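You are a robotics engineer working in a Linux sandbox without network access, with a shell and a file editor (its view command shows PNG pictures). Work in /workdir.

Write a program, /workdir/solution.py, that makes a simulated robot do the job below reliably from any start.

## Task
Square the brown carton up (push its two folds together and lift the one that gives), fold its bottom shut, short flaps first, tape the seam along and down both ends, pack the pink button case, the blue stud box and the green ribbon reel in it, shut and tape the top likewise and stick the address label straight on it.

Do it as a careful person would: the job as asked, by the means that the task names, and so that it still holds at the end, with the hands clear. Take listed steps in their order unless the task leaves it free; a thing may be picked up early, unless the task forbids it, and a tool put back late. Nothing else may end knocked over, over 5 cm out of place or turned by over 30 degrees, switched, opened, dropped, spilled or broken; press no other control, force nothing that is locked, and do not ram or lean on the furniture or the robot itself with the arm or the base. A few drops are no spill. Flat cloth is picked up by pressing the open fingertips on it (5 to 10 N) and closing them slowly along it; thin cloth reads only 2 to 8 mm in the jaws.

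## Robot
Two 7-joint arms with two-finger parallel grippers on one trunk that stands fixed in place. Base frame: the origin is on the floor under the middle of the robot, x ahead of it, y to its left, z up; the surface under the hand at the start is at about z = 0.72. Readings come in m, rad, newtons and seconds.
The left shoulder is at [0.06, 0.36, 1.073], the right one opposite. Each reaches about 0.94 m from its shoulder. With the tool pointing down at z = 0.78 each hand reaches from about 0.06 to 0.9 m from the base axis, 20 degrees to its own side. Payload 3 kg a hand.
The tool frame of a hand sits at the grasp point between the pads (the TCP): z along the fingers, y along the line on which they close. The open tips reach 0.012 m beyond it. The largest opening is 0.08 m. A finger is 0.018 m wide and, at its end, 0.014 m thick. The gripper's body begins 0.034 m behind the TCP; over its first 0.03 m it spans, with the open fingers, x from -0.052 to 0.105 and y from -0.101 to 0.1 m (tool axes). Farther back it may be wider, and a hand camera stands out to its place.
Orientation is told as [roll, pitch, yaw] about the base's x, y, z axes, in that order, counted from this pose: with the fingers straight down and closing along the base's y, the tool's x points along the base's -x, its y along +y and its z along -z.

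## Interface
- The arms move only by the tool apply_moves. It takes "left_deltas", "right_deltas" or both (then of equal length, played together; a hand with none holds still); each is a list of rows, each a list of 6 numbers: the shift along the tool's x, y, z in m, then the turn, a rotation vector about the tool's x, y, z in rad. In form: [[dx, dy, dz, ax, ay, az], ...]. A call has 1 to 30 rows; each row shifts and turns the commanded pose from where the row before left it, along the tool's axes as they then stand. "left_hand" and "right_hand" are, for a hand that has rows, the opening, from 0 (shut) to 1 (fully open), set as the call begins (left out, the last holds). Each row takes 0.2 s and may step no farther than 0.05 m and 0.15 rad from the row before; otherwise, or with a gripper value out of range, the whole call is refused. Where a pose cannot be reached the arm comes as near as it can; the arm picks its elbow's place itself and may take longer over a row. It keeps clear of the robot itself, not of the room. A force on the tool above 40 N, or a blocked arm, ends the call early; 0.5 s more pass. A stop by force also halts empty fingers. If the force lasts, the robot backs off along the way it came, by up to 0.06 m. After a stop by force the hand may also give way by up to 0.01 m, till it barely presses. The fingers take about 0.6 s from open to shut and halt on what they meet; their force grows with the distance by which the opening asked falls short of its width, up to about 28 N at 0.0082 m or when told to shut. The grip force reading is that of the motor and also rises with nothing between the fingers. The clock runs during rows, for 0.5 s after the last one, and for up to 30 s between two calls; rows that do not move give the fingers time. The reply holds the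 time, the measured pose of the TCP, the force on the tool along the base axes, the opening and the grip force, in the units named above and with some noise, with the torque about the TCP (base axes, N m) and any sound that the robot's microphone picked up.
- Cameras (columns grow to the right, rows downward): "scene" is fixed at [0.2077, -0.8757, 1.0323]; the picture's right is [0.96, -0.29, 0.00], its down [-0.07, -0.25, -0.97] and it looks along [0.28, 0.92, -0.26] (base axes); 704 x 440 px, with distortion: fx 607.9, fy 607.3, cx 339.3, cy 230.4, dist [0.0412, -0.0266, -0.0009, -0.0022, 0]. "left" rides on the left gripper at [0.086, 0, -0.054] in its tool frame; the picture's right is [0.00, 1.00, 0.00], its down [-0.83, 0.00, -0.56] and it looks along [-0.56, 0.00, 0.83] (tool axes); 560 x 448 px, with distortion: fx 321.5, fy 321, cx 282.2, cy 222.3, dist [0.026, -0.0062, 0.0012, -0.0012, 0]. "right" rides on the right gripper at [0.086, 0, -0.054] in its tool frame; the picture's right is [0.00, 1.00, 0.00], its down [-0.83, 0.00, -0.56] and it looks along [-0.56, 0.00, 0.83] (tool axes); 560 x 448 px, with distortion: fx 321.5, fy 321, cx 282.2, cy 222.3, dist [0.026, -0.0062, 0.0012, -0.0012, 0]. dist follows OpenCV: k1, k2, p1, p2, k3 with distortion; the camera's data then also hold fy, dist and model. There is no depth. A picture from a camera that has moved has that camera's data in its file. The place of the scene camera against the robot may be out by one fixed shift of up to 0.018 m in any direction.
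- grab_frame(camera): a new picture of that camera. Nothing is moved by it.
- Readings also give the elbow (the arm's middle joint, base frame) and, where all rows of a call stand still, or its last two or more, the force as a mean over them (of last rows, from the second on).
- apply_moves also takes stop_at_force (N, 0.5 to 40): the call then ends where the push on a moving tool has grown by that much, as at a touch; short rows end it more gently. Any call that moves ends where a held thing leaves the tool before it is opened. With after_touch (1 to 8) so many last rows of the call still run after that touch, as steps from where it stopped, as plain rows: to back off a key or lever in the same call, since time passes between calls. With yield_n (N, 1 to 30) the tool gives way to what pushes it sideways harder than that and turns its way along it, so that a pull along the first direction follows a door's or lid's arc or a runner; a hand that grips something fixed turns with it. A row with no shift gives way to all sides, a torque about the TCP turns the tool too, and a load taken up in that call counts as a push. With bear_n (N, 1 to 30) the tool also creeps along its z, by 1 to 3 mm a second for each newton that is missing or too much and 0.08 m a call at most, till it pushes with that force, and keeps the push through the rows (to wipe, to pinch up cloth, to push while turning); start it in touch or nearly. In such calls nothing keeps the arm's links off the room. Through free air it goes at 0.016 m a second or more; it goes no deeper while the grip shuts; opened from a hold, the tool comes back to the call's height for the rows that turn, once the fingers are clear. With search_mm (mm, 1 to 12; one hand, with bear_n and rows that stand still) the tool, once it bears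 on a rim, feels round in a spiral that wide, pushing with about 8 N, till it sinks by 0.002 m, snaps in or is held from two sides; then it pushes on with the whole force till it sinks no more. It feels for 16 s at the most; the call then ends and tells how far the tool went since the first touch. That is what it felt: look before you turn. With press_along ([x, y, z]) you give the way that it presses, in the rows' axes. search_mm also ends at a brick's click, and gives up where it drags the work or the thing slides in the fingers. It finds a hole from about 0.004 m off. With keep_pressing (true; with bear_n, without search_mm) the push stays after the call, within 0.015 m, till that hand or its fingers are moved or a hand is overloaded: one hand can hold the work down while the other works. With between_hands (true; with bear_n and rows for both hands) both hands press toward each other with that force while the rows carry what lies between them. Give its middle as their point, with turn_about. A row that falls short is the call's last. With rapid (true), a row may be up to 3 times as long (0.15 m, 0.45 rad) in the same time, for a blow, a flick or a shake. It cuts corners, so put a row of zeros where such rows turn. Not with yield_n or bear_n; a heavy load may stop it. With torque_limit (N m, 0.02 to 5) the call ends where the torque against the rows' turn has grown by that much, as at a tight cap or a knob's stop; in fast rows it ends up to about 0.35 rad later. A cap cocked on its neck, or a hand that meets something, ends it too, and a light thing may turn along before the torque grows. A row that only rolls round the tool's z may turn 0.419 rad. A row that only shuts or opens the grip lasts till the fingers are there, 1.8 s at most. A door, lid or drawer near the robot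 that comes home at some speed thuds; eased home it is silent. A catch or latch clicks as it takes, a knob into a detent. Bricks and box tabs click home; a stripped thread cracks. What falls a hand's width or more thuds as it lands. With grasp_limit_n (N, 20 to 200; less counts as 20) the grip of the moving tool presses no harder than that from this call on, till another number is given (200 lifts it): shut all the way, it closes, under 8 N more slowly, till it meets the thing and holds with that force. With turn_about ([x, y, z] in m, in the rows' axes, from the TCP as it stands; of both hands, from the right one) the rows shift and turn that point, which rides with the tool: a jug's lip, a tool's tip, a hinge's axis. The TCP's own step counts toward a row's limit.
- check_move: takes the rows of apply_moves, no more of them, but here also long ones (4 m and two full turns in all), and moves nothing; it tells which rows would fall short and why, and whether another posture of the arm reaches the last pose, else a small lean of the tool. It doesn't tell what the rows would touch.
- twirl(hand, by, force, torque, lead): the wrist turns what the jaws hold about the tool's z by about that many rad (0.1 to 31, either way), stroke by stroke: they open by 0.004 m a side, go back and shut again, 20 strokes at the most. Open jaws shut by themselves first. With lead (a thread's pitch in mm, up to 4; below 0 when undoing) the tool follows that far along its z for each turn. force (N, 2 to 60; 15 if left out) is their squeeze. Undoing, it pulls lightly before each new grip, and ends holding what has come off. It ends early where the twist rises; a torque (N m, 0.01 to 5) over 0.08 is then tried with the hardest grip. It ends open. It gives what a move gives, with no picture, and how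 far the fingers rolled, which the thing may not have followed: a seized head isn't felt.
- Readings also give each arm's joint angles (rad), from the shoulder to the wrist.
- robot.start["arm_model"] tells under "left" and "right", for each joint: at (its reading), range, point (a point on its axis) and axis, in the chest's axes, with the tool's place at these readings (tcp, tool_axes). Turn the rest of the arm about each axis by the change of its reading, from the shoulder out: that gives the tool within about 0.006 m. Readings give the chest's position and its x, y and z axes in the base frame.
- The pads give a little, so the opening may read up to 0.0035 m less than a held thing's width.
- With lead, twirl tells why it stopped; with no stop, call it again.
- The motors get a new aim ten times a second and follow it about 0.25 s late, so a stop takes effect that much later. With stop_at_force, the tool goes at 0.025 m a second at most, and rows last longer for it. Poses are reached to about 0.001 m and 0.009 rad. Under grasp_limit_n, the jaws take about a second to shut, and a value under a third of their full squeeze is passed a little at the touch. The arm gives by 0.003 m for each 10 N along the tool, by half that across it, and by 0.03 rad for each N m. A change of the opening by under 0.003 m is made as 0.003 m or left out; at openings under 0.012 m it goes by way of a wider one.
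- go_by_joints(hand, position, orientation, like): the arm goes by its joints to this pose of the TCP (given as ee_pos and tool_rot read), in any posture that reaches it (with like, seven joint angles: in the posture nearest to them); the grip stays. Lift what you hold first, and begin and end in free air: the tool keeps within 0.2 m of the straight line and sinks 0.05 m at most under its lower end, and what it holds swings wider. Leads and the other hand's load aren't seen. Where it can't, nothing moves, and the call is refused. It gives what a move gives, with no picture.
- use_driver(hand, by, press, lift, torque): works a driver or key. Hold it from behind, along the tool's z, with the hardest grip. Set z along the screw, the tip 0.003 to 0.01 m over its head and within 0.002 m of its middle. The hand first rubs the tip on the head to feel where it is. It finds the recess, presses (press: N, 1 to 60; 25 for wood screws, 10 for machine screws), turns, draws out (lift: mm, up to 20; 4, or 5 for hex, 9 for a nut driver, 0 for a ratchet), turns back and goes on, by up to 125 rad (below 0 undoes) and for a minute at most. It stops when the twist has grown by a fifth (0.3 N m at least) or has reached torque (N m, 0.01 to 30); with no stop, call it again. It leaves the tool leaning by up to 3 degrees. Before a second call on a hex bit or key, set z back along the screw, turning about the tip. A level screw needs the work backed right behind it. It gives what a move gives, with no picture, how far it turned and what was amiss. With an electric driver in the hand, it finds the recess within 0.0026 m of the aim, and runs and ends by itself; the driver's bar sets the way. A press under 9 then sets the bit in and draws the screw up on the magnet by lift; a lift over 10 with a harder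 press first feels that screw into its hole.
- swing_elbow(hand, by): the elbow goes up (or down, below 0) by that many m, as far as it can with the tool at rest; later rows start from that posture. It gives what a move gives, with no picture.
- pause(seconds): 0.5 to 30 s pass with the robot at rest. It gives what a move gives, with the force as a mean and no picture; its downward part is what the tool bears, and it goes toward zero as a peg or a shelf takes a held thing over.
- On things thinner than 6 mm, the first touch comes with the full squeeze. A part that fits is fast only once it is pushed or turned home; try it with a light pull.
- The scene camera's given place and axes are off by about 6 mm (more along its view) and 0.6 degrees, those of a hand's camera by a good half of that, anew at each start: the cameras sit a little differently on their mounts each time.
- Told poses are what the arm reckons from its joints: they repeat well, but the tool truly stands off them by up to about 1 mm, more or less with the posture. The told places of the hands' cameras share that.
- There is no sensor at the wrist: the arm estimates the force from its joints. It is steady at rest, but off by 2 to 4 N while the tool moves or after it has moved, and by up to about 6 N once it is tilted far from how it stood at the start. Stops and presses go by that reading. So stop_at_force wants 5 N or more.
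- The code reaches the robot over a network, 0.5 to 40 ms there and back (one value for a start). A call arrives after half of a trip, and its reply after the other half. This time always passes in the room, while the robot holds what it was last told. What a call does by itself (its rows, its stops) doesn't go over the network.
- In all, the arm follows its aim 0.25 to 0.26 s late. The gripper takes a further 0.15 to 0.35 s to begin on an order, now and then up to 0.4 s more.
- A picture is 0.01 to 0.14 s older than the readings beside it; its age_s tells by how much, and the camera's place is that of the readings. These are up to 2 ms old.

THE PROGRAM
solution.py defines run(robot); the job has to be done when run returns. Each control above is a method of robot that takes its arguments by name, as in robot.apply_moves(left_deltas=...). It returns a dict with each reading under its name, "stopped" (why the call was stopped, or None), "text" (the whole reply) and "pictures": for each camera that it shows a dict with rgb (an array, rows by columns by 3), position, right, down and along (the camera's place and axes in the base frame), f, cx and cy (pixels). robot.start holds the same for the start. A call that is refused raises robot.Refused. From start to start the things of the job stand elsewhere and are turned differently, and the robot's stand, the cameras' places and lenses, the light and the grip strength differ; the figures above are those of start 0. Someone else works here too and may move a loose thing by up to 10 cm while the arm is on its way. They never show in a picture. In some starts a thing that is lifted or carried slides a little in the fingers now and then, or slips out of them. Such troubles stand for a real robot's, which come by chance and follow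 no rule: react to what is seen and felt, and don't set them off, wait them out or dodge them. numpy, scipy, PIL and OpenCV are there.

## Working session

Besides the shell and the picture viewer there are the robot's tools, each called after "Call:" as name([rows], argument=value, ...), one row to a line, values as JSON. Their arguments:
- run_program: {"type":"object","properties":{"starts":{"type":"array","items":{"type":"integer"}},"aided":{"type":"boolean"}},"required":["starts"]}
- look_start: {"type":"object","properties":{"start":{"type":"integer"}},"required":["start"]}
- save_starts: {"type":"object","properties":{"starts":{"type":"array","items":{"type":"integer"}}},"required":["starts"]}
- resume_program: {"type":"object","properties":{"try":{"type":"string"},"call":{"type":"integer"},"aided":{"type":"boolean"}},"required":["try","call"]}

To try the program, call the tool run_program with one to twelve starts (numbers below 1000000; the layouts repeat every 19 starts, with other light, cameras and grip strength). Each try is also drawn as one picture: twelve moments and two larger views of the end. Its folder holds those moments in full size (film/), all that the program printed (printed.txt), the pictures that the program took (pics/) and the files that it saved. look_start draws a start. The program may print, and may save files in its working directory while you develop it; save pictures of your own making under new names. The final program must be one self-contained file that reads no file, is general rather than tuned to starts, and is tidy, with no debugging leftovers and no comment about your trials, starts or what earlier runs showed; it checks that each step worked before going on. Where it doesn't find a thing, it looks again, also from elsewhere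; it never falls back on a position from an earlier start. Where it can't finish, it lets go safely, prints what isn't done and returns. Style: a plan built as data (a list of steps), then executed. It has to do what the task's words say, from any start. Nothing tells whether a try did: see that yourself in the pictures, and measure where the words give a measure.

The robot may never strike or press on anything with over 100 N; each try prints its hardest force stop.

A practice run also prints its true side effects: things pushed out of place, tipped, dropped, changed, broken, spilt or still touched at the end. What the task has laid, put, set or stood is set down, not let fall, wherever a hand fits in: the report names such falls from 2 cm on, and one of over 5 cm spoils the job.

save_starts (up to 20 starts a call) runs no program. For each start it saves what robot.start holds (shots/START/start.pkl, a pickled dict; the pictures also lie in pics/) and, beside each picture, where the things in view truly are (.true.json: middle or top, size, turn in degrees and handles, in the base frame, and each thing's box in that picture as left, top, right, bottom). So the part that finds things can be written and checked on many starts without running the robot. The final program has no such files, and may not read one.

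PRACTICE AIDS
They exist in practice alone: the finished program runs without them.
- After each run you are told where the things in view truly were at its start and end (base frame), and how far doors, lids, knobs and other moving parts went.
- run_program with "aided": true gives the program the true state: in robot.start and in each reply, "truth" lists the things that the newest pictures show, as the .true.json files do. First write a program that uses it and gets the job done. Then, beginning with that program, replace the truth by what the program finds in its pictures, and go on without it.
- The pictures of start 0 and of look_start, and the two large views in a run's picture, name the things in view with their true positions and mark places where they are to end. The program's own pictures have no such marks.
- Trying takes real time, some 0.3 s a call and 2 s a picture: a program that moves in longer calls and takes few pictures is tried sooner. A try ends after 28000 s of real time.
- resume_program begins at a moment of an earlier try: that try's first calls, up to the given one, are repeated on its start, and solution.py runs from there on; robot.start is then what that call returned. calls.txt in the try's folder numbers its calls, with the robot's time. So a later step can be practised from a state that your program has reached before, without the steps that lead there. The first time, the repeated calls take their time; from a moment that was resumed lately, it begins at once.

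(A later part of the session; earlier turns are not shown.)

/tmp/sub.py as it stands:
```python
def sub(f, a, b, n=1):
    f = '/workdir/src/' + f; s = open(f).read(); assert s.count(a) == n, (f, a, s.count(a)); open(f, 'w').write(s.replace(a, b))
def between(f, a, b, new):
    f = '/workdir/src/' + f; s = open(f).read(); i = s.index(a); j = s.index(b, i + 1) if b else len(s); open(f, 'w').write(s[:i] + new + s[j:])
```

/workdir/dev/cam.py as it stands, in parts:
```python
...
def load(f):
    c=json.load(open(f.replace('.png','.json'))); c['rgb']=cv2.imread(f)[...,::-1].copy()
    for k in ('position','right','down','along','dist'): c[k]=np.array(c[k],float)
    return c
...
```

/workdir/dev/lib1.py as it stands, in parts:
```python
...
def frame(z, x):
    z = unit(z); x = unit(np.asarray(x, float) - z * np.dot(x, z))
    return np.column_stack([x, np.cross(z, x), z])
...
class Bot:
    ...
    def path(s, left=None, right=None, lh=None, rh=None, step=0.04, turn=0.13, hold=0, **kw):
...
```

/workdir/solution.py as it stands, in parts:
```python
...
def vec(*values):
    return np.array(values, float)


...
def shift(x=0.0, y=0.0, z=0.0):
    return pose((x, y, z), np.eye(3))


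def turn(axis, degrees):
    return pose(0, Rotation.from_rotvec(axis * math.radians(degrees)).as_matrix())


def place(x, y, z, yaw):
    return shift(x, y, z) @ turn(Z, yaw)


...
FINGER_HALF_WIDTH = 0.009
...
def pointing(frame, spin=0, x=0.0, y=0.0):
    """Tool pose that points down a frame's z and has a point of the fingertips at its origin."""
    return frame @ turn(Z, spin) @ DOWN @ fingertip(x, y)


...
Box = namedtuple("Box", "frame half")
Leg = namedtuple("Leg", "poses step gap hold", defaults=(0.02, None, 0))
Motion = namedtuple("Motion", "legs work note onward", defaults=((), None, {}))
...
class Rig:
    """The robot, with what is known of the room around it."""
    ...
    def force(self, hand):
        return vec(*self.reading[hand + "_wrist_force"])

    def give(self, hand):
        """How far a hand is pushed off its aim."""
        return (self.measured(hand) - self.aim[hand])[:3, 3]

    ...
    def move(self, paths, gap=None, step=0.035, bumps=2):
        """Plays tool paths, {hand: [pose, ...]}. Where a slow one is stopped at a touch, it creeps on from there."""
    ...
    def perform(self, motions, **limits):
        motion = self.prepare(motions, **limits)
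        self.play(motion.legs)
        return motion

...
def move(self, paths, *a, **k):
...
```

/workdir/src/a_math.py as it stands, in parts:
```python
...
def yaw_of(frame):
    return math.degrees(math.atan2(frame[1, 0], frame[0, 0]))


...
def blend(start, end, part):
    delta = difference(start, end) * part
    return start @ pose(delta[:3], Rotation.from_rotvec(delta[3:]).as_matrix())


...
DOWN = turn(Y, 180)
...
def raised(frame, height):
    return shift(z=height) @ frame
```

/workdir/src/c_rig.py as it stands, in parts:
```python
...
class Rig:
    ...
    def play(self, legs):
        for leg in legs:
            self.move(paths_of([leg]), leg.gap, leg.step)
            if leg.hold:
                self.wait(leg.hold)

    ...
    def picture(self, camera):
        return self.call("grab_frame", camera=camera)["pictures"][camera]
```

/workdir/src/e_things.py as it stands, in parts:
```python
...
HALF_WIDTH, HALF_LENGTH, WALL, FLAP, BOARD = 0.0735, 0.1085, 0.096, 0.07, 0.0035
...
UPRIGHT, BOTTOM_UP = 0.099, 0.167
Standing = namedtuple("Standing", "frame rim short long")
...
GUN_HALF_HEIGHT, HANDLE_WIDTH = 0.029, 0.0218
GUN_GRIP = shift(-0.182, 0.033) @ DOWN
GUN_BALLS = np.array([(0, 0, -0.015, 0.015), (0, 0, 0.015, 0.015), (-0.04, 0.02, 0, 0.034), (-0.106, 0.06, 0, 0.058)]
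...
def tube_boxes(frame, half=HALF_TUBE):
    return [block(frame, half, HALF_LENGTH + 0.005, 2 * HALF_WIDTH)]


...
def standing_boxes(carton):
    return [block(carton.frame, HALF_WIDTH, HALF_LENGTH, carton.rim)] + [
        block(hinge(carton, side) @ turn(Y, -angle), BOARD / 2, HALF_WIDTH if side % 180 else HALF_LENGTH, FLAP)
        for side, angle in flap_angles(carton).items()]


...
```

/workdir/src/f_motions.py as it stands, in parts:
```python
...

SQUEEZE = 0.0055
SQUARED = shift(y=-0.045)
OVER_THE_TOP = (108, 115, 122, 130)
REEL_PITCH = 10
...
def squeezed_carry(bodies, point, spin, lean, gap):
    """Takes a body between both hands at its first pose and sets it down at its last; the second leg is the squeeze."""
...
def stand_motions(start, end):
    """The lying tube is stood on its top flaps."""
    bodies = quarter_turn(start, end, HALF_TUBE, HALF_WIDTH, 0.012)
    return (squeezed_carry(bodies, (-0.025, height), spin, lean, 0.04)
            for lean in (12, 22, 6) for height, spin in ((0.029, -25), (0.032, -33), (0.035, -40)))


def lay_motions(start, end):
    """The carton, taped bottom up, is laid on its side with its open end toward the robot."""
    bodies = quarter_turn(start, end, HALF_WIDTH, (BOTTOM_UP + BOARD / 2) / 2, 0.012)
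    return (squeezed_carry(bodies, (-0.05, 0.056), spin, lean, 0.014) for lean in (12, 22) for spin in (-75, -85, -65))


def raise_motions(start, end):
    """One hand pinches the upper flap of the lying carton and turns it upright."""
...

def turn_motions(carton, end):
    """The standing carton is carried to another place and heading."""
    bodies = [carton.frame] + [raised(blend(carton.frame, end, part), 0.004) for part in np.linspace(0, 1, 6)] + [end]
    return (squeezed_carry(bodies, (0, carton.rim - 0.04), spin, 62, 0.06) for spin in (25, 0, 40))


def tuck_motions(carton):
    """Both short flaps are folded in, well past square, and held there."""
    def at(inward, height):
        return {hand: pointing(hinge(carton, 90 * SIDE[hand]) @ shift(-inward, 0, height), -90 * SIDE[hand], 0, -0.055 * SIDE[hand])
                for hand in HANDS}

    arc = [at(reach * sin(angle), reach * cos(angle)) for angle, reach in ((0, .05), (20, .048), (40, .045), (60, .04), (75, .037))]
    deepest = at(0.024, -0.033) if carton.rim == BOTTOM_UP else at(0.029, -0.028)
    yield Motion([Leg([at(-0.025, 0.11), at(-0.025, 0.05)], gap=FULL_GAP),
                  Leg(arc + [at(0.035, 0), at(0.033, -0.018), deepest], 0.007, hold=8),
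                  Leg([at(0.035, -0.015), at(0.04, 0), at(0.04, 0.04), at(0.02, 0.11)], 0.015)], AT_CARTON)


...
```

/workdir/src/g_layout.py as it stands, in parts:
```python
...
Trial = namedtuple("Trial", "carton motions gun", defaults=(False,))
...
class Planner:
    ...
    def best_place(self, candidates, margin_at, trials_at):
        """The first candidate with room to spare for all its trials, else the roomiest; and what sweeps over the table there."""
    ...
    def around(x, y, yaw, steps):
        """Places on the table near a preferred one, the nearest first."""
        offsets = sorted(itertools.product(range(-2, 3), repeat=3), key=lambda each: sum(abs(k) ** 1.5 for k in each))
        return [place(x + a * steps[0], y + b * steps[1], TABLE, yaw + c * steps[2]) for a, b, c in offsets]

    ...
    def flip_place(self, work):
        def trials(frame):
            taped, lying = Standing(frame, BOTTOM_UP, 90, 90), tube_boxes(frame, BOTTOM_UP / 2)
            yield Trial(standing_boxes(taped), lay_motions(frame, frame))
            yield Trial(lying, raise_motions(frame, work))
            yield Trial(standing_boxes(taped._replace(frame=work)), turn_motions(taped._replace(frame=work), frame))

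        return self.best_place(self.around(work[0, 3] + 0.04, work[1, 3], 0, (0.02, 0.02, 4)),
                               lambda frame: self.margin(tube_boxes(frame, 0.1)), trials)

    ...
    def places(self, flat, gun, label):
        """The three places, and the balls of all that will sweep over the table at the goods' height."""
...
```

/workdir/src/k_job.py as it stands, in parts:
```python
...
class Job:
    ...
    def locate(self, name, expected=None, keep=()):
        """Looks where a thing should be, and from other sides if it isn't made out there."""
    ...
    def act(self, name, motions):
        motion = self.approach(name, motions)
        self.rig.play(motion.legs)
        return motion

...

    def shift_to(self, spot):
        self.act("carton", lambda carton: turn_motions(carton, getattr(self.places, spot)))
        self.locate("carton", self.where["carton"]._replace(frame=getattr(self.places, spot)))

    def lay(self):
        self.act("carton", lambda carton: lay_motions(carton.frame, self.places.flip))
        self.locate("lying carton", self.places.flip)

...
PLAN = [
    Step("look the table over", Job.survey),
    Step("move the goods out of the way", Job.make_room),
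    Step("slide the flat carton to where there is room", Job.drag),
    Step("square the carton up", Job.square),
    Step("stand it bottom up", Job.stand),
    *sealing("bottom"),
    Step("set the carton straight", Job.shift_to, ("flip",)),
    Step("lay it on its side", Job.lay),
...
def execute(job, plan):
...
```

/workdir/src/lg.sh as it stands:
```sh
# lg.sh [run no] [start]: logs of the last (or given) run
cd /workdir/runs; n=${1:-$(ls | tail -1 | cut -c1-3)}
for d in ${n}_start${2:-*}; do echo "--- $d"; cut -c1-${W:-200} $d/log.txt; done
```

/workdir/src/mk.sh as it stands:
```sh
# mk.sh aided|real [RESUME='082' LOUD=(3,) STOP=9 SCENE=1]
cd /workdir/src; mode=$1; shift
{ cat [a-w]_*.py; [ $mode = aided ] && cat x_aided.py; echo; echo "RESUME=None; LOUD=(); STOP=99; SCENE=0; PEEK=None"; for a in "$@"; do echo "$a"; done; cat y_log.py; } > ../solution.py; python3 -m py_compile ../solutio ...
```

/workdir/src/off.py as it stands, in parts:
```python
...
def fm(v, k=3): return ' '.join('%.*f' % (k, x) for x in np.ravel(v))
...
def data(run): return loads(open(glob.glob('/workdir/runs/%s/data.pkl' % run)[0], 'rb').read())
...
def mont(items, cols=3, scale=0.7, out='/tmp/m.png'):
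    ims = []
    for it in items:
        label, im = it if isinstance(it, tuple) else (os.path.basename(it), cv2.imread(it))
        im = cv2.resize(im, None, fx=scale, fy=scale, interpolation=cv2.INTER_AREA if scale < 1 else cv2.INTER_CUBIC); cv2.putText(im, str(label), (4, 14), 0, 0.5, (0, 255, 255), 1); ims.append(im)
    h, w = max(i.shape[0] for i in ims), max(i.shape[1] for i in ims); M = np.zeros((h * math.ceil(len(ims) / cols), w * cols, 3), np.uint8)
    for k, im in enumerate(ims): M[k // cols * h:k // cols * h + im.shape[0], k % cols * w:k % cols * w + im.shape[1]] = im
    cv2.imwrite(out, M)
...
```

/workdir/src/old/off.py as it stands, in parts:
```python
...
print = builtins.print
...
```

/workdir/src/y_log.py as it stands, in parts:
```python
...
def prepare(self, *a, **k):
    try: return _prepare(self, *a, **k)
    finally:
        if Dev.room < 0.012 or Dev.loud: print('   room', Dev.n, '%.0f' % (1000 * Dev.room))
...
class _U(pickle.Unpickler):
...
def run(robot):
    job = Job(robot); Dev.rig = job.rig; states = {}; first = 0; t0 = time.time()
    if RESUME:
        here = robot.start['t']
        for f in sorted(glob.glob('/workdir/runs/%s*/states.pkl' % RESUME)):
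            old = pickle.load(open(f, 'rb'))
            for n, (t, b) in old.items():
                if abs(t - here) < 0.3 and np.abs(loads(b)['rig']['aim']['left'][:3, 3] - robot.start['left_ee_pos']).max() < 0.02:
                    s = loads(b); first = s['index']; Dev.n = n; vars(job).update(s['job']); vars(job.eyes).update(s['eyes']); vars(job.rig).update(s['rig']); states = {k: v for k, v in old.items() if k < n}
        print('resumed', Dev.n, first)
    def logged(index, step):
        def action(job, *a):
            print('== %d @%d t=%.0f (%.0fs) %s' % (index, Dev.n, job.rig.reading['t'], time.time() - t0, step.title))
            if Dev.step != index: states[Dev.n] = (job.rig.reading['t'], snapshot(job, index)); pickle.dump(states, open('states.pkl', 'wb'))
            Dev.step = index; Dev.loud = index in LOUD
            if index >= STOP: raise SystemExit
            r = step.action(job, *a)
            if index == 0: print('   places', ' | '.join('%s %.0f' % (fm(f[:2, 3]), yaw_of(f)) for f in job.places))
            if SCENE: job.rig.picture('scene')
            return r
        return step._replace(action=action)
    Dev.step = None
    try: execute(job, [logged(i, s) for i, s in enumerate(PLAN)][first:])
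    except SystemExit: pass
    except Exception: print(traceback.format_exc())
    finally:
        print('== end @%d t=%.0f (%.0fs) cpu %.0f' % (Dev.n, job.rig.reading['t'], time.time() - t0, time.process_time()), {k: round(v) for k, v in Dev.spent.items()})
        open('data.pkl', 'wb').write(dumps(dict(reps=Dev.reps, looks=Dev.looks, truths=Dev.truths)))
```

View /tmp/m.png

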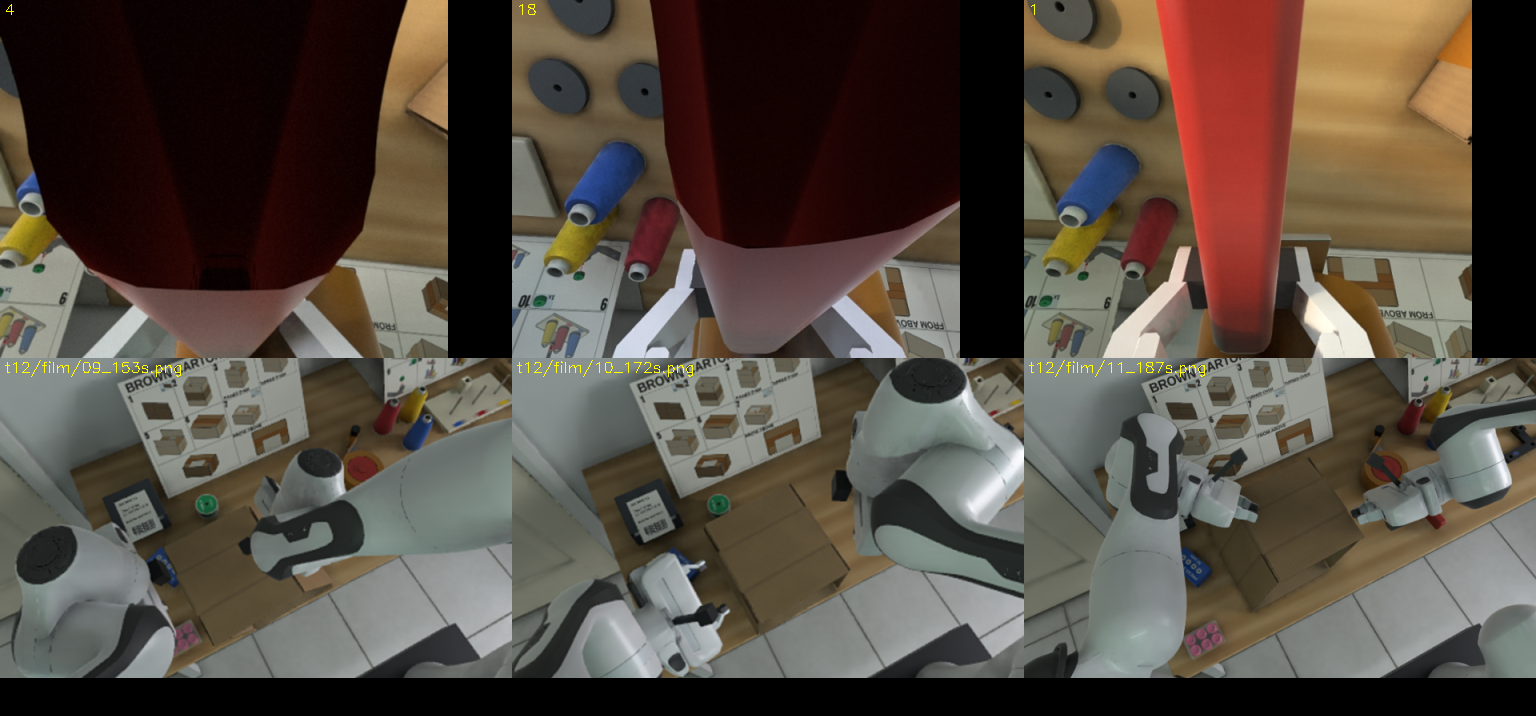

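```bash
cd /workdir; cat > /tmp/a.py <<'E'
exec(open('/workdir/src/off.py').read())
import re
for f in sorted(glob.glob('/workdir/runs/08[2-7]*/data.pkl')):
    run=f.split('/')[-2]; D=data(run)['reps']; log=open(f[:-8]+'log.txt').read()
    grip=max(max(r['left_gripper_force'],r['right_gripper_force']) for r in D.values())
    for m in re.finditer(r'== (4|10|11) @(\d+)',log):
        a=int(m.group(2)); n=next((n for n in range(a+1,a+30) if n in D and D[n]['control']=='apply_moves' and D[n]['left_wrist_force'][1]>6 and D[n]['right_wrist_force'][1]<-6),None)
        if n is None or n+1 not in D or m.group(1)=='10': continue
        A=D[n+1]['aim']; ax=A['left'][:3,3]-A['right'][:3,3]; ax/=np.linalg.norm(ax); z=A['left'][:3,2]
        print(run,m.group(1),n,'grip',grip,'lean %.0f'%math.degrees(math.acos(-z@ax)),'z %.3f'%(A['left'][2,3]-0.72),'g',D[n]['left_finger_gap'],'F',fm(D[n]['left_wrist_force'],0),'|',fm(D[n]['right_wrist_force'],0),'-> F',fm(D[n+1]['left_wrist_force'],0),'|',fm(D[n+1]['right_wrist_force'],0),'yaw %.1f'%(math.degrees(math.atan2(ax[1],ax[0]))-90), 'STOP' if D[n+1].get('stopped') else '')
E
python3 /tmp/a.py; grep -n -i "frict\|slip\|slid" /workdir/*.md /workdir/dev/*.md 2>/dev/null | head
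```

```text
085_start1 4 110 grip 39.9 lean 12 z 0.108 g 0.0398 F -4 16 3 | 1 -14 1 -> F 3 16 3 | -4 -11 -2 yaw 3.0 
085_start1 11 258 grip 39.9 lean 12 z 0.141 g 0.0133 F -1 18 4 | 1 -12 1 -> F -2 13 -0 | -0 -11 -3 yaw 0.6 
085_start16 4 103 grip 45.6 lean 12 z 0.105 g 0.0399 F 1 18 7 | 3 -18 3 -> F 6 14 3 | -2 -17 3 yaw 4.0 
085_start16 11 250 grip 45.6 lean 22 z 0.142 g 0.0141 F 3 19 8 | 3 -20 4 -> F -2 9 24 | 2 -4 4 yaw 0.9 
085_start9 4 110 grip 25.9 lean 12 z 0.105 g 0.0398 F -1 13 5 | 1 -14 3 -> F 5 11 4 | -4 -8 2 yaw 3.0 
085_start9 11 253 grip 25.9 lean 12 z 0.141 g 0.0143 F -1 17 7 | 2 -14 5 -> F 0 13 4 | -0 -10 2 yaw 1.5 
087_start1 4 96 grip 39.8 lean 12 z 0.105 g 0.0398 F -4 16 3 | -0 -14 0 -> F 2 14 2 | -3 -10 -2 yaw 3.0 
087_start1 11 258 grip 39.8 lean 12 z 0.141 g 0.0133 F -2 15 4 | -0 -13 0 -> F -2 13 0 | -0 -10 -2 yaw 2.2 
087_start12 4 101 grip 29.6 lean 22 z 0.110 g 0.0395 F -2 12 2 | -1 -11 -2 -> F -0 -3 5 | -1 1 -2 yaw 3.0 STOP
087_start14 4 128 grip 29.1 lean 22 z 0.112 g 0.0398 F -4 14 7 | 0 -13 -1 -> F 0 -2 9 | 2 1 -1 yaw 3.0 STOP
087_start16 4 88 grip 45.7 lean 12 z 0.105 g 0.0399 F -0 18 8 | 2 -18 5 -> F 6 15 3 | -2 -17 3 yaw 4.0 
087_start16 11 249 grip 45.7 lean 12 z 0.141 g 0.0141 F 1 17 9 | 2 -21 5 -> F 2 16 3 | 3 -17 5 yaw 0.8 
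087_start18 4 125 grip 20.3 lean 12 z 0.105 g 0.0403 F 1 12 2 | 0 -14 1 -> F 5 12 0 | -4 -14 2 yaw 3.0 
087_start4 4 108 grip 23.1 lean 12 z 0.105 g 0.0402 F -2 14 3 | 2 -13 -1 -> F 4 14 3 | -3 -13 -6 yaw 3.0 
```

```bash
cd /workdir; python3 - <<'E'
import glob
open('/workdir/solution.py','w').write(''.join(open(f).read() for f in sorted(glob.glob('/workdir/src/[a-w]_*.py')))+'''
def run(robot):
    rig=Rig(robot)
    rig.obstacles['table'] = [Box(shift(0.7, 0, 0.6), vec(0.5, 1.2, 0.12))]
    flat=place(0.397,-0.105,0.72,6)
    def L(h): return dict(left=pointing(flat@shift(0,0.09,0.007+h),-90))
    def R(h,s=0,lean=0,roll=0): return dict(right=pointing(flat@shift(0.05+s,-0.2,0.0105+h)@turn(X,lean)@turn(Y,roll),-90,FINGER_HALF_WIDTH*np.sign(lean),0))
    rig.perform([Motion([Leg([L(0.1)|R(0.1),L(0.02)|R(0.02)],gap=0.04),Leg([L(-0.005)],0.003)],('carton',))])
    for lean in (0,8,12,14,16,18,20,24,35,-12,-16,-20):
        rig.move(R(0.02,0,lean) and dict(right=[R(0.02,0,lean)['right']]))
        rig.move(dict(right=[R(0.003,0,lean)['right']]),step=0.005); f0=rig.force('right')
        rig.move(dict(right=[R(-0.004,0,lean)['right']]),step=0.002); f1=rig.force('right')-f0
        rig.move(dict(right=[R(-0.004,0.012,lean)['right']]),step=0.003); f2=rig.force('right')-f0; e=rig.give('right')*1000
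        print(lean,np.round(f1,1),np.round(f2,1),np.round(e,1))
        rig.move(dict(right=[R(0.02,0.012,lean)['right']]),step=0.01)
''')
E
```

```text
(no output)
```

Call:
run_program(starts=[16])

```text
start 16: the program crashed; ended at 59 s after 45 calls; force stops 2, the hardest at 40 N; side effects: carton back is still touched; carton left is still touched; carton back bottom is still touched; picture: runs/088_start16/film.png
truly, at the start (base frame, m): brown carton middle [0.397, -0.105, 0.722], turned -84.0 degrees; pink button case middle [0.308, 0.106, 0.735], turned -179.0 degrees; brown carton inside top [0.356, -0.11, 0.793], turned -84.0 degrees; blue stud box middle [0.413, 0.121, 0.736], turned 164.0 degrees; green ribbon reel middle [0.577, 0.012, 0.734], turned -59.0 degrees; address label middle [0.585, 0.147, 0.795], turned -80.0 degrees; leaflet middle [0.743, -0.16, 0.853], turned -90.0 degrees; label feeder middle [0.611, 0.152, 0.757], turned -80.0 degrees; brown carton back top flap middle [0.496, -0.235, 0.731], turned to 0.0 degrees (shut 90.0, open 0.0); red tape gun middle [0.463, -0.451, 0.749], turned 2.0 degrees; brown carton back wall middle [0.413, -0.244, 0.731], turned to 178.0 degrees (shut 90.0, open 0.0); brown carton front top flap middle [0.481, -0.096, 0.722], turned to 0.0 degrees (shut 90.0, open 0.0); brown carton left top flap middle [0.473, -0.062, 0.728], turned to 0.0 degrees (shut 90.0, open 0.0); red thread cone middle [0.582, -0.568, 0.774], turned -90.0 degrees; brown carton back bottom flap middle [0.33, -0.254, 0.731], turned to 0.0 degrees (shut 90.0, open 0.0); brown carton left wall middle [0.394, -0.07, 0.728], turned to 2.0 degrees (shut 90.0, open 0.0)
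truly, at the end (base frame, m): brown carton middle [0.416, -0.108, 0.725], turned -70.0 degrees; brown carton inside top [0.377, -0.124, 0.797], turned -70.0 degrees; blue stud box middle [0.413, 0.121, 0.736], turned 164.0 degrees; green ribbon reel middle [0.577, 0.012, 0.734], turned -59.0 degrees; address label middle [0.585, 0.147, 0.795], turned -80.0 degrees; brown carton left wall middle [0.404, -0.075, 0.733], turned to 2.0 degrees (shut 90.0, open 0.0); brown carton back wall middle [0.463, -0.24, 0.729], turned to 178.0 degrees (shut 90.0, open 0.0); brown carton left top flap middle [0.479, -0.048, 0.733], turned to 0.0 degrees (shut 90.0, open 0.0); brown carton back bottom flap middle [0.384, -0.268, 0.729], turned to 0.0 degrees (shut 90.0, open 0.0); brown carton left bottom flap middle [0.329, -0.102, 0.733], turned to 0.0 degrees (shut 90.0, open 0.0); brown carton front top flap middle [0.495, -0.079, 0.725], turned to 0.2 degrees (shut 90.0, open 0.0); brown carton back top flap middle [0.542, -0.211, 0.729], turned to 0.3 degrees (shut 90.0, open 0.0); brown carton front bottom flap middle [0.337, -0.136, 0.725], turned to 0.1 degrees (shut 90.0, open 0.0); red tape gun middle [0.463, -0.451, 0.749], turned 2.0 degrees; label feeder middle [0.611, 0.152, 0.757], turned -80.0 degrees; leaflet middle [0.743, -0.16, 0.853], turned -90.0 degrees
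truly, parts that move: brown carton back top flap turns from 90 (shut) to 0 (open) degrees: 0 at the start, 0 to 0.5 on the way, 0.3 at the end; brown carton back wall turns from 90 (shut) to 0 (open) degrees: 178 at the start, 178 to 178 on the way, 178 at the end; brown carton front top flap turns from 90 (shut) to 0 (open) degrees: 0 at the start, 0 to 0.2 on the way, 0.2 at the end; brown carton left top flap turns from 90 (shut) to 0 (open) degrees: 0 at the start, 0 to 0 on the way, 0 at the end; brown carton back bottom flap turns from 90 (shut) to 0 (open) degrees: 0 at the start, 0 to 0 on the way, 0 at the end; brown carton left wall turns from 90 (shut) to 0 (open) degrees: 2 at the start, 2 to 2 on the way, 2 at the end; brown carton left bottom flap turns from 90 (shut) to 0 (open) degrees: 0 at the start, 0 to 0 on the way, 0 at the end; brown carton front bottom flap turns from 90 (shut) to 0 (open) degrees: 0 at the start, 0 to 0.1 on the way, 0.1 at the end
0 [-3.1 -1.5 16. ] [-13.    0.2  14.6] [-2.3  0.6  5.8]
8 [-4.5 -1.3 17.7] [-14.7  -1.5  19.2] [-3.1 -0.2  7.8]
12 [-4.2  0.3 16.9] [-13.9  -0.5  18.7] [-2.6 -0.1  8.2]
14 [-5.1 -1.8 17.7] [-13.5   1.   18.4] [-2.9  0.6  8.7]
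16 [-3.6  1.  17.4] [-12.   -0.5  15.3] [-3.4  0.6  9.1]
18 [-1.7 -0.6 16.1] [-14.4  -1.4  18.3] [-3.6  0.3  9.3]
20 [-3.9  0.7 15.8] [-14.2  -2.3  14.4] [-3.9 -0.8  9.9]
Traceback (most recent call last):
  File "solution.py", line 1455, in run
    rig.move(dict(right=[R(-0.004,0.012,lean)['right']]),step=0.003); f2=rig.force('right')-f0; e=rig.give('right')*1000
    ~~~~~~~~^^^^^^^^^^^^^^^^^^^^^^^^^^^^^^^^^^^^^^^^^^^^^^^^^^^^^^^^
  File "solution.py", line 397, in move
    self.move({hand: poses[row:row + 3] for hand, poses in steps.items()}, gap, CREEP, 0)
    ~~~~~~~~~^^^^^^^^^^^^^^^^^^^^^^^^^^^^^^^^^^^^^^^^^^^^^^^^^^^^^^^^^^^^^^^^^^^^^^^^^^^^
  File "solution.py", line 395, in move
    require(bumps and step <= GENTLE and "force" in str(reply["stopped"]), reply["stopped"] or "a pose was out of reach")
    ~~~~~~~^^^^^^^^^^^^^^^^^^^^^^^^^^^^^^^^^^^^^^^^^^^^^^^^^^^^^^^^^^^^^^^^^^^^^^^^^^^^^^^^^^^^^^^^^^^^^^^^^^^^^^^^^^^^^^
  File "solution.py", line 282, in require
    raise Trouble(complaint)
<run_path>.Trouble: stopped in row 10 (right hand): the force on the tool passed its limit at 40 N (the readings are from after the stop); the commanded pose is now the measured one
```

```bash
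cd /workdir; python3 - <<'E'
exec(open('/tmp/sub.py').read())
sub('y_log.py','''    try: execute(job, [logged(i, s) for i, s in enumerate(PLAN)][first:])''','''    try:
        if 'experiment' in globals(): experiment(job)
        else: execute(job, [logged(i, s) for i, s in enumerate(PLAN)][first:])''')
E
cat > /tmp/e.py <<'E'
def experiment(job):
    rig=job.rig
    for lean in (22,12,16,19,30):
        f=job.locate('squared carton'); body=raised(f,HALF_WIDTH)
        m=rig.prepare([squeezed_carry([body,raised(body,0.012),body],(-0.025,0.029),-25,lean,0.04)],least=-0.01)
        for leg in m.legs:
            rig.play([leg]); T=rig.picture('scene')['truth']; c=T.get('brown carton') or T.get('brown carton back wall')
            print(lean,fm(rig.force('left'),1),'|',fm(rig.force('right'),1),c and c['centre'],[t['now'] for n,t in T.items() if n.endswith('wall')])
E
bash src/mk.sh aided "RESUME='087'" "$(cat /tmp/e.py)"
```

```text
(no output)
```

Call:
resume_program(try="087_start12", call=92, aided=true)

```text
start 12: the program ran to its end; ended at 299 s after 106 calls; force stops 0; side effects: none; picture: runs/089_start12/film.png
truly, at the start (base frame, m): brown carton middle [0.501, -0.203, 0.722], turned -77.0 degrees; pink button case middle [0.421, 0.045, 0.735], turned 63.0 degrees; brown carton inside top [0.46, -0.212, 0.793], turned -77.0 degrees; blue stud box middle [0.571, 0.022, 0.736], turned 23.0 degrees; green ribbon reel middle [0.675, -0.128, 0.734], turned -11.0 degrees; address label middle [0.696, 0.031, 0.795], turned -89.0 degrees; brown carton back bottom flap middle [0.45, -0.358, 0.731], turned to 0.0 degrees (shut 90.0, open 0.0); brown carton back wall middle [0.532, -0.339, 0.731], turned to 178.0 degrees (shut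 90.0, open 0.0); red tape gun middle [0.539, -0.528, 0.749], turned 5.0 degrees; brown carton back top flap middle [0.614, -0.321, 0.731], turned to 0.0 degrees (shut 90.0, open 0.0); brown carton front bottom flap middle [0.419, -0.221, 0.722], turned to 0.0 degrees (shut 90.0, open 0.0); brown carton left bottom flap middle [0.415, -0.186, 0.728], turned to 0.0 degrees (shut 90.0, open 0.0); brown carton left wall middle [0.493, -0.169, 0.728], turned to 2.0 degrees (shut 90.0, open 0.0); brown carton front top flap middle [0.583, -0.184, 0.722], turned to 0.0 degrees (shut 90.0, open 0.0); label feeder middle [0.722, 0.031, 0.757], turned -89.0 degrees; brown carton left top flap middle [0.571, -0.151, 0.728], turned to 0.0 degrees (shut 90.0, open 0.0)
truly, at the end (base frame, m): brown carton middle [0.472, -0.162, 0.722], turned -87.0 degrees; pink button case middle [0.406, 0.06, 0.735], turned 92.0 degrees; blue stud box middle [0.571, 0.022, 0.736], turned 23.0 degrees; green ribbon reel middle [0.675, -0.128, 0.734], turned -11.0 degrees; address label middle [0.696, 0.031, 0.795], turned -89.0 degrees; brown carton left wall middle [0.465, -0.057, 0.794], turned to 89.0 degrees (shut 90.0, open 0.0); brown carton right wall middle [0.478, -0.27, 0.794], turned to 89.0 degrees (shut 90.0, open 0.0); brown carton left bottom flap middle [0.386, -0.062, 0.794], turned to 1.0 degrees (shut 90.0, open 0.0); brown carton right bottom flap middle [0.398, -0.274, 0.793], turned to 1.2 degrees (shut 90.0, open 0.0); brown carton back wall middle [0.472, -0.164, 0.865], turned to 91.0 degrees (shut 90.0, open 0.0); brown carton back bottom flap middle [0.388, -0.169, 0.865], turned to 0.0 degrees (shut 90.0, open 0.0); brown carton left top flap middle [0.545, -0.052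, 0.794], turned to 0.0 degrees (shut 90.0, open 0.0); brown carton right top flap middle [0.558, -0.265, 0.793], turned to -0.0 degrees (shut 90.0, open 0.0); brown carton back top flap middle [0.555, -0.16, 0.865], turned to 0.0 degrees (shut 90.0, open 0.0); brown carton front bottom flap middle [0.388, -0.167, 0.722], turned to 0.2 degrees (shut 90.0, open 0.0); brown carton front top flap middle [0.555, -0.157, 0.722], turned to 0.1 degrees (shut 90.0, open 0.0)
truly, parts that move: brown carton back bottom flap turns from 90 (shut) to 0 (open) degrees: 0 at the start, 0 to 0 on the way, 0 at the end; brown carton back wall turns from 90 (shut) to 0 (open) degrees: 178 at the start, 46 to 178 on the way, 91 at the end; brown carton back top flap turns from 90 (shut) to 0 (open) degrees: 0 at the start, 0 to 0 on the way, 0 at the end; brown carton front bottom flap turns from 90 (shut) to 0 (open) degrees: 0 at the start, 0 to 0.2 on the way, 0.2 at the end; brown carton left bottom flap turns from 90 (shut) to 0 (open) degrees: 0 at the start, 0 to 1 on the way, 1 at the end; brown carton left wall turns from 90 (shut) to 0 (open) degrees: 2 at the start, 2 to 134 on the way, 89 at the end; brown carton front top flap turns from 90 (shut) to 0 (open) degrees: 0 at the start, 0 to 0.1 on the way, 0.1 at the end; brown carton left top flap turns from 90 (shut) to 0 (open) degrees: 0 at the start, 0 to 0 on the way, 0 at the end
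```

```bash
cd /workdir; bash src/lg.sh
```

```text
--- 089_start12
resumed 92 4
   see 97 squared carton off 0 0 0.0  [90.6, 89.4, 89.4]
22 -0.8 -0.5 0.5 | -1.4 0.9 -0.5 [0.471, -0.174, 0.722] [89.4, 89.4, 90.6]
22 -3.0 13.8 1.3 | -1.1 -13.0 -3.2 [0.471, -0.173, 0.722] [89.5, 89.5, 90.5]
22 -0.7 12.3 0.1 | -0.5 -14.1 -3.4 [0.471, -0.173, 0.722] [89.4, 89.4, 90.6]
22 -1.4 -3.0 0.5 | -0.7 1.0 -2.5 [0.472, -0.172, 0.722] [89.3, 89.3, 90.7]
22 -0.3 -2.2 0.0 | -1.4 -0.1 -4.2 [0.472, -0.172, 0.722] [89.3, 89.3, 90.7]
   see 118 squared carton off 1 2 0.0  [90.7, 89.3, 89.3]
12 -1.3 -1.0 3.5 | -1.1 0.6 -1.9 [0.472, -0.172, 0.722] [89.3, 89.3, 90.7]
12 -2.0 12.5 5.1 | -0.6 -13.4 -0.6 [0.472, -0.171, 0.722] [89.3, 89.3, 90.7]
12 -2.3 12.8 -0.8 | -0.4 -13.1 -4.3 [0.472, -0.17, 0.732] [88.5, 88.5, 91.5]
12 -1.1 -1.1 1.9 | -1.6 2.4 -1.8 [0.471, -0.169, 0.722] [88.6, 88.6, 91.4]
12 -0.9 -0.2 0.0 | -0.6 1.4 -5.9 [0.471, -0.169, 0.722] [88.6, 88.6, 91.4]
   see 139 squared carton off -1 3 0.0  [91.4, 88.6, 88.6]
16 -1.0 -2.2 1.1 | 0.3 1.2 -0.8 [0.471, -0.169, 0.722] [88.6, 88.6, 91.4]
16 -1.7 12.5 4.8 | 0.9 -13.7 -0.7 [0.472, -0.168, 0.722] [89.3, 89.2, 90.8]
16 -4.0 10.9 0.5 | 0.0 -12.0 -4.4 [0.472, -0.167, 0.733] [88.6, 88.6, 91.4]
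16 -3.1 -3.8 2.5 | -0.1 2.1 -2.0 [0.471, -0.166, 0.722] [88.7, 88.7, 91.3]
16 -0.9 -1.9 0.3 | -0.3 1.5 -3.7 [0.471, -0.166, 0.722] [88.7, 88.7, 91.3]
   see 159 squared carton off 0 3 0.0  [91.3, 88.7, 88.7]
19 -1.4 0.4 4.6 | -1.0 0.7 -1.0 [0.471, -0.166, 0.722] [88.7, 88.7, 91.3]
19 -2.8 10.5 5.4 | -3.3 -13.0 -1.4 [0.472, -0.164, 0.722] [89.2, 89.2, 90.9]
19 -1.7 8.7 0.1 | -1.0 -10.8 -2.3 [0.471, -0.164, 0.732] [88.6, 88.6, 91.4]
19 -0.9 -3.6 3.2 | -1.7 2.1 -1.0 [0.471, -0.164, 0.722] [88.9, 88.9, 91.1]
19 -1.1 -1.5 2.2 | 0.1 -1.0 -2.5 [0.471, -0.164, 0.722] [88.9, 88.9, 91.1]
   see 181 squared carton off 0 2 0.0  [91.1, 88.9, 88.9]
30 -0.7 0.1 1.5 | -0.9 -0.3 -0.6 [0.471, -0.164, 0.722] [88.9, 88.9, 91.1]
30 -2.1 9.8 2.5 | 1.7 -11.2 -1.7 [0.471, -0.162, 0.722] [89.2, 89.2, 90.8]
30 -2.3 8.5 1.6 | 0.7 -9.8 -2.9 [0.471, -0.162, 0.722] [89.2, 89.2, 90.8]
30 -1.1 -2.7 1.7 | -0.7 1.9 -1.5 [0.472, -0.162, 0.722] [89.0, 89.0, 91.0]
30 -1.7 2.0 1.1 | -0.7 -0.4 -2.2 [0.472, -0.162, 0.722] [89.0, 89.0, 91.0]
== end @198 t=299 (200s) cpu 3 {'go_by_joints': 83, 'apply_moves': 74, 'grab_frame': 41}
```

```bash
cd /workdir; python3 - <<'E'
exec(open('/tmp/sub.py').read())
sub('f_motions.py','for lean in (12, 22, 6) for height','for lean in PALM_LEANS for height')
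sub('f_motions.py','for lean in (12, 22) for spin in (-75, -85, -65))','for lean in PALM_LEANS for spin in (-75, -85, -65))')
sub('f_motions.py','SQUEEZE = 0.0055\n','SQUEEZE = 0.0055\nPALM_LEANS = (12, 16, 6)\n')
between('f_motions.py','def turn_motions','def tuck_motions','''def turned(frame, heading):
    return place(*frame[:3, 3], yaw_of(heading))


def turn_motions(carton, heading):
    """The standing carton is turned on the spot between the fingertips."""
    bodies = [blend(carton.frame, turned(carton.frame, heading), part) for part in np.linspace(0, 1, 6)]
    return (squeezed_carry(bodies, (0, carton.rim - 0.04), spin, 62, 0.06) for spin in (25, 0, 40))


''')
between('g_layout.py','            taped, lying = Standing(frame, BOTTOM_UP','        return self.best_place(self.around(work[0, 3]','''            taped = Standing(turned(work, frame), BOTTOM_UP, 90, 90)
            yield Trial(standing_boxes(taped), lay_motions(taped.frame, frame))
            yield Trial(tube_boxes(frame, BOTTOM_UP / 2), raise_motions(frame, work))
            yield Trial(standing_boxes(taped._replace(frame=work)), turn_motions(taped._replace(frame=work), frame))

''')
between('k_job.py','    def shift_to(','    def lay(','''    def turn_straight(self):
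        self.act("carton", lambda carton: turn_motions(carton, self.places.flip))
        carton = self.where["carton"]
        self.locate("carton", carton._replace(frame=turned(carton.frame, self.places.flip)))

''')
sub('k_job.py','Job.shift_to, ("flip",))','Job.turn_straight)')
sub('e_things.py','GUN_GRIP = shift(-0.182, 0.033) @ DOWN','GUN_GRIP = shift(-0.18, 0.033) @ turn(Y, -18.5) @ DOWN')
E
export OMP_NUM_THREADS=1; (python3 /tmp/t.py 0 > /tmp/t0.txt 2>&1 &  python3 /tmp/t.py 1 > /tmp/t1.txt 2>&1; wait); cat /tmp/t0.txt /tmp/t1.txt | sort -n | cut -c1-330
```

```text
0 0.74 -0.21 24s 25s | -0.37 0.11 3 | -0.34 0.03 -16 | -0.30 0.03 0 drag 23 21 14 ['28 20 9']
1 0.79 -0.16 6s 12s | -0.38 0.11 3 | -0.38 0.02 -19 | -0.34 0.02 0 drag 20 23 19 ['gree -0.19 0.06->-0.15 0.05 left 27', '34 25 11']
2 0.73 -0.22 26s 68s | -0.35 0.14 3 | -0.33 0.06 -16 | -0.29 0.06 0 drag 23 19 7 ['gree -0.15 0.15->-0.03 0.32 left 8', 'blue -0.27 0.29->-0.28 0.27 slide 9', 'there is no other place for them', '27 15 23']
3 0.74 -0.26 7s 12s | -0.37 0.13 3 | -0.34 0.03 -16 | -0.30 0.03 0 drag 25 18 17 ['pink -0.40 0.29->-0.43 0.34 left 21', 'blue -0.30 0.30->-0.30 0.32 slide 33', '24 20 9']
4 0.79 -0.16 6s 9s | -0.38 0.11 3 | -0.38 0.03 -19 | -0.34 0.03 0 drag 20 21 22 ['blue -0.31 0.30->-0.27 0.30 slide 14', '24 19 10']
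5 0.74 -0.31 4s 10s | -0.40 0.11 7 | -0.34 0.04 -16 | -0.30 0.04 0  23 20 18 ['blue -0.26 0.28->-0.27 0.26 left 15', 'gree -0.19 0.14->-0.17 0.17 left 23', '21 11 20']
6 0.74 -0.16 5s 8s | -0.31 0.08 5 | -0.34 0.00 -16 | -0.30 0.00 0  26 20 17 ['blue -0.33 0.27->-0.27 0.33 slide 9', '35 12 10']
7 0.84 -0.20 9s 12s | -0.38 0.11 3 | -0.38 0.03 -22 | -0.34 0.03 0 drag 16 19 17 ['blue -0.33 0.27->-0.27 0.28 slide 9', '52 20 10']
8 0.74 -0.11 10s 22s | -0.37 0.09 3 | -0.34 -0.02 -16 | -0.30 -0.02 0 drag 19 22 23 ['pink -0.44 0.26->-0.44 0.28 left 25', 'blue -0.31 0.25->-0.33 0.28 left 25', 'gree -0.17 0.01->-0.17 0.10 left 31', '28 20 13']
9 0.83 -0.26 9s 11s | -0.38 0.15 3 | -0.38 0.07 -19 | -0.34 0.07 0 drag 17 31 26 ['pink -0.39 0.29->-0.43 0.34 left 30', '41 11 40']
10 0.79 -0.31 5s 7s | -0.37 0.12 1 | -0.38 0.02 -19 | -0.34 0.02 0  20 19 16 ['blue -0.27 0.32->-0.26 0.32 slide 7', '24 23 9']
11 0.84 -0.21 8s 42s | -0.37 0.12 3 | -0.37 0.04 -22 | -0.33 0.04 0 drag 16 25 28 ['there is no other place for them', '-17 17 18']
12 0.84 -0.26 12s 14s | -0.37 0.12 3 | -0.36 0.01 -27 | -0.32 0.01 0 drag 16 20 22 ['pink -0.42 0.30->-0.44 0.32 left 38', '53 26 18']
13 0.84 -0.26 19s 24s | -0.37 0.12 3 | -0.36 0.03 -32 | -0.32 0.03 0 drag 17 19 20 ['pink -0.43 0.25->-0.45 0.33 left 29', 'blue -0.33 0.29->-0.31 0.31 slide 19', '37 26 12']
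14 0.74 -0.21 25s 76s | -0.37 0.11 3 | -0.34 0.03 -16 | -0.30 0.03 0 drag 23 21 14 ['gree -0.15 0.07->-0.15 -0.19 slide 16', 'blue -0.27 0.27->-0.33 0.27 slide 9', 'blue -0.33 0.27->-0.29 0.28 left 16', '30 20 18']
15 0.74 -0.31 29s 44s | -0.37 0.14 3 | -0.34 0.05 -16 | -0.30 0.05 0 drag 25 17 4 ['pink -0.42 0.29->-0.45 0.33 left 22', 'gree -0.17 0.10->-0.15 -0.05 right 35', '50 26 11']
16 0.74 -0.16 6s 7s | -0.37 0.09 3 | -0.34 0.01 -16 | -0.30 0.01 0 drag 26 21 23 ['28 21 18']
17 0.74 -0.21 29s 39s | -0.39 0.12 3 | -0.34 0.04 -16 | -0.30 0.04 0 drag 23 18 6 ['blue -0.32 0.27->-0.32 0.29 left 22', 'gree -0.17 0.08->-0.15 0.14 left 20', '54 20 14']
18 0.75 -0.24 5s 13s | -0.37 0.09 3 | -0.35 0.00 -16 | -0.31 0.00 0 drag 27 20 19 ['pink -0.38 0.24->-0.41 0.27 slide 21', 'blue -0.30 0.30->-0.33 0.33 slide 9', 'gree -0.20 0.14->-0.18 0.16 left 26', '36 38 14']
```

```bash
cd /workdir; ls runs/070_start0 runs/070_start0/pics; cat >> src/off.py <<'E'
import json
def load_pic(f):
    c = json.load(open(f[:-3] + 'json')); c['rgb'] = cv2.imread(f)[..., ::-1].copy(); c['file'] = f; c['hand'] = f[:-4].split('_')[-1]; return c
def survey_pics(st):
    d = glob.glob('/workdir/runs/07[01]_start%d' % st)[0]
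    return [load_pic(f) for f in sorted(glob.glob(d + '/pics/*.png')) if not os.path.basename(f).startswith('000')]
E
cat > /tmp/a.py <<'E'
exec(open('/workdir/src/off.py').read())
ims=[]
for st in (0,3,7,12):
    P=survey_pics(st); print(st,[os.path.basename(p['file']) for p in P])
    ims+=[('%d %s'%(st,p['hand']),p['rgb'][...,::-1].copy()) for p in P[:6]]
mont(ims,cols=6,scale=0.58)
E
python3 /tmp/a.py
```

```text
runs/070_start0:
aims.pkl
calls.txt
film
film.png
log.txt
pics
printed.txt
reps.pkl
solution.py
truth.pkl

runs/070_start0/pics:
000_left.json
000_left.png
000_right.json
000_right.png
000_scene.json
000_scene.png
005_left.json
005_left.png
008_left.json
008_left.png
012_left.json
012_left.png
015_left.json
015_left.png
020_right.json
020_right.png
024_right.json
024_right.png
026_right.json
026_right.png
030_right.json
030_right.png
035_scene.json
035_scene.png
0 ['005_left.png', '008_left.png', '012_left.png', '015_left.png', '020_right.png', '024_right.png', '026_right.png', '030_right.png', '035_scene.png']
3 ['005_left.png', '008_left.png', '012_left.png', '015_left.png', '020_right.png', '024_right.png', '026_right.png', '030_right.png', '035_scene.png']
7 ['005_left.png', '008_left.png', '012_left.png', '015_left.png', '020_right.png', '024_right.png', '026_right.png', '030_right.png', '035_scene.png']
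12 ['005_left.png', '008_left.png', '012_left.png', '015_left.png', '020_right.png', '024_right.png', '026_right.png', '030_right.png', '035_scene.png']
```

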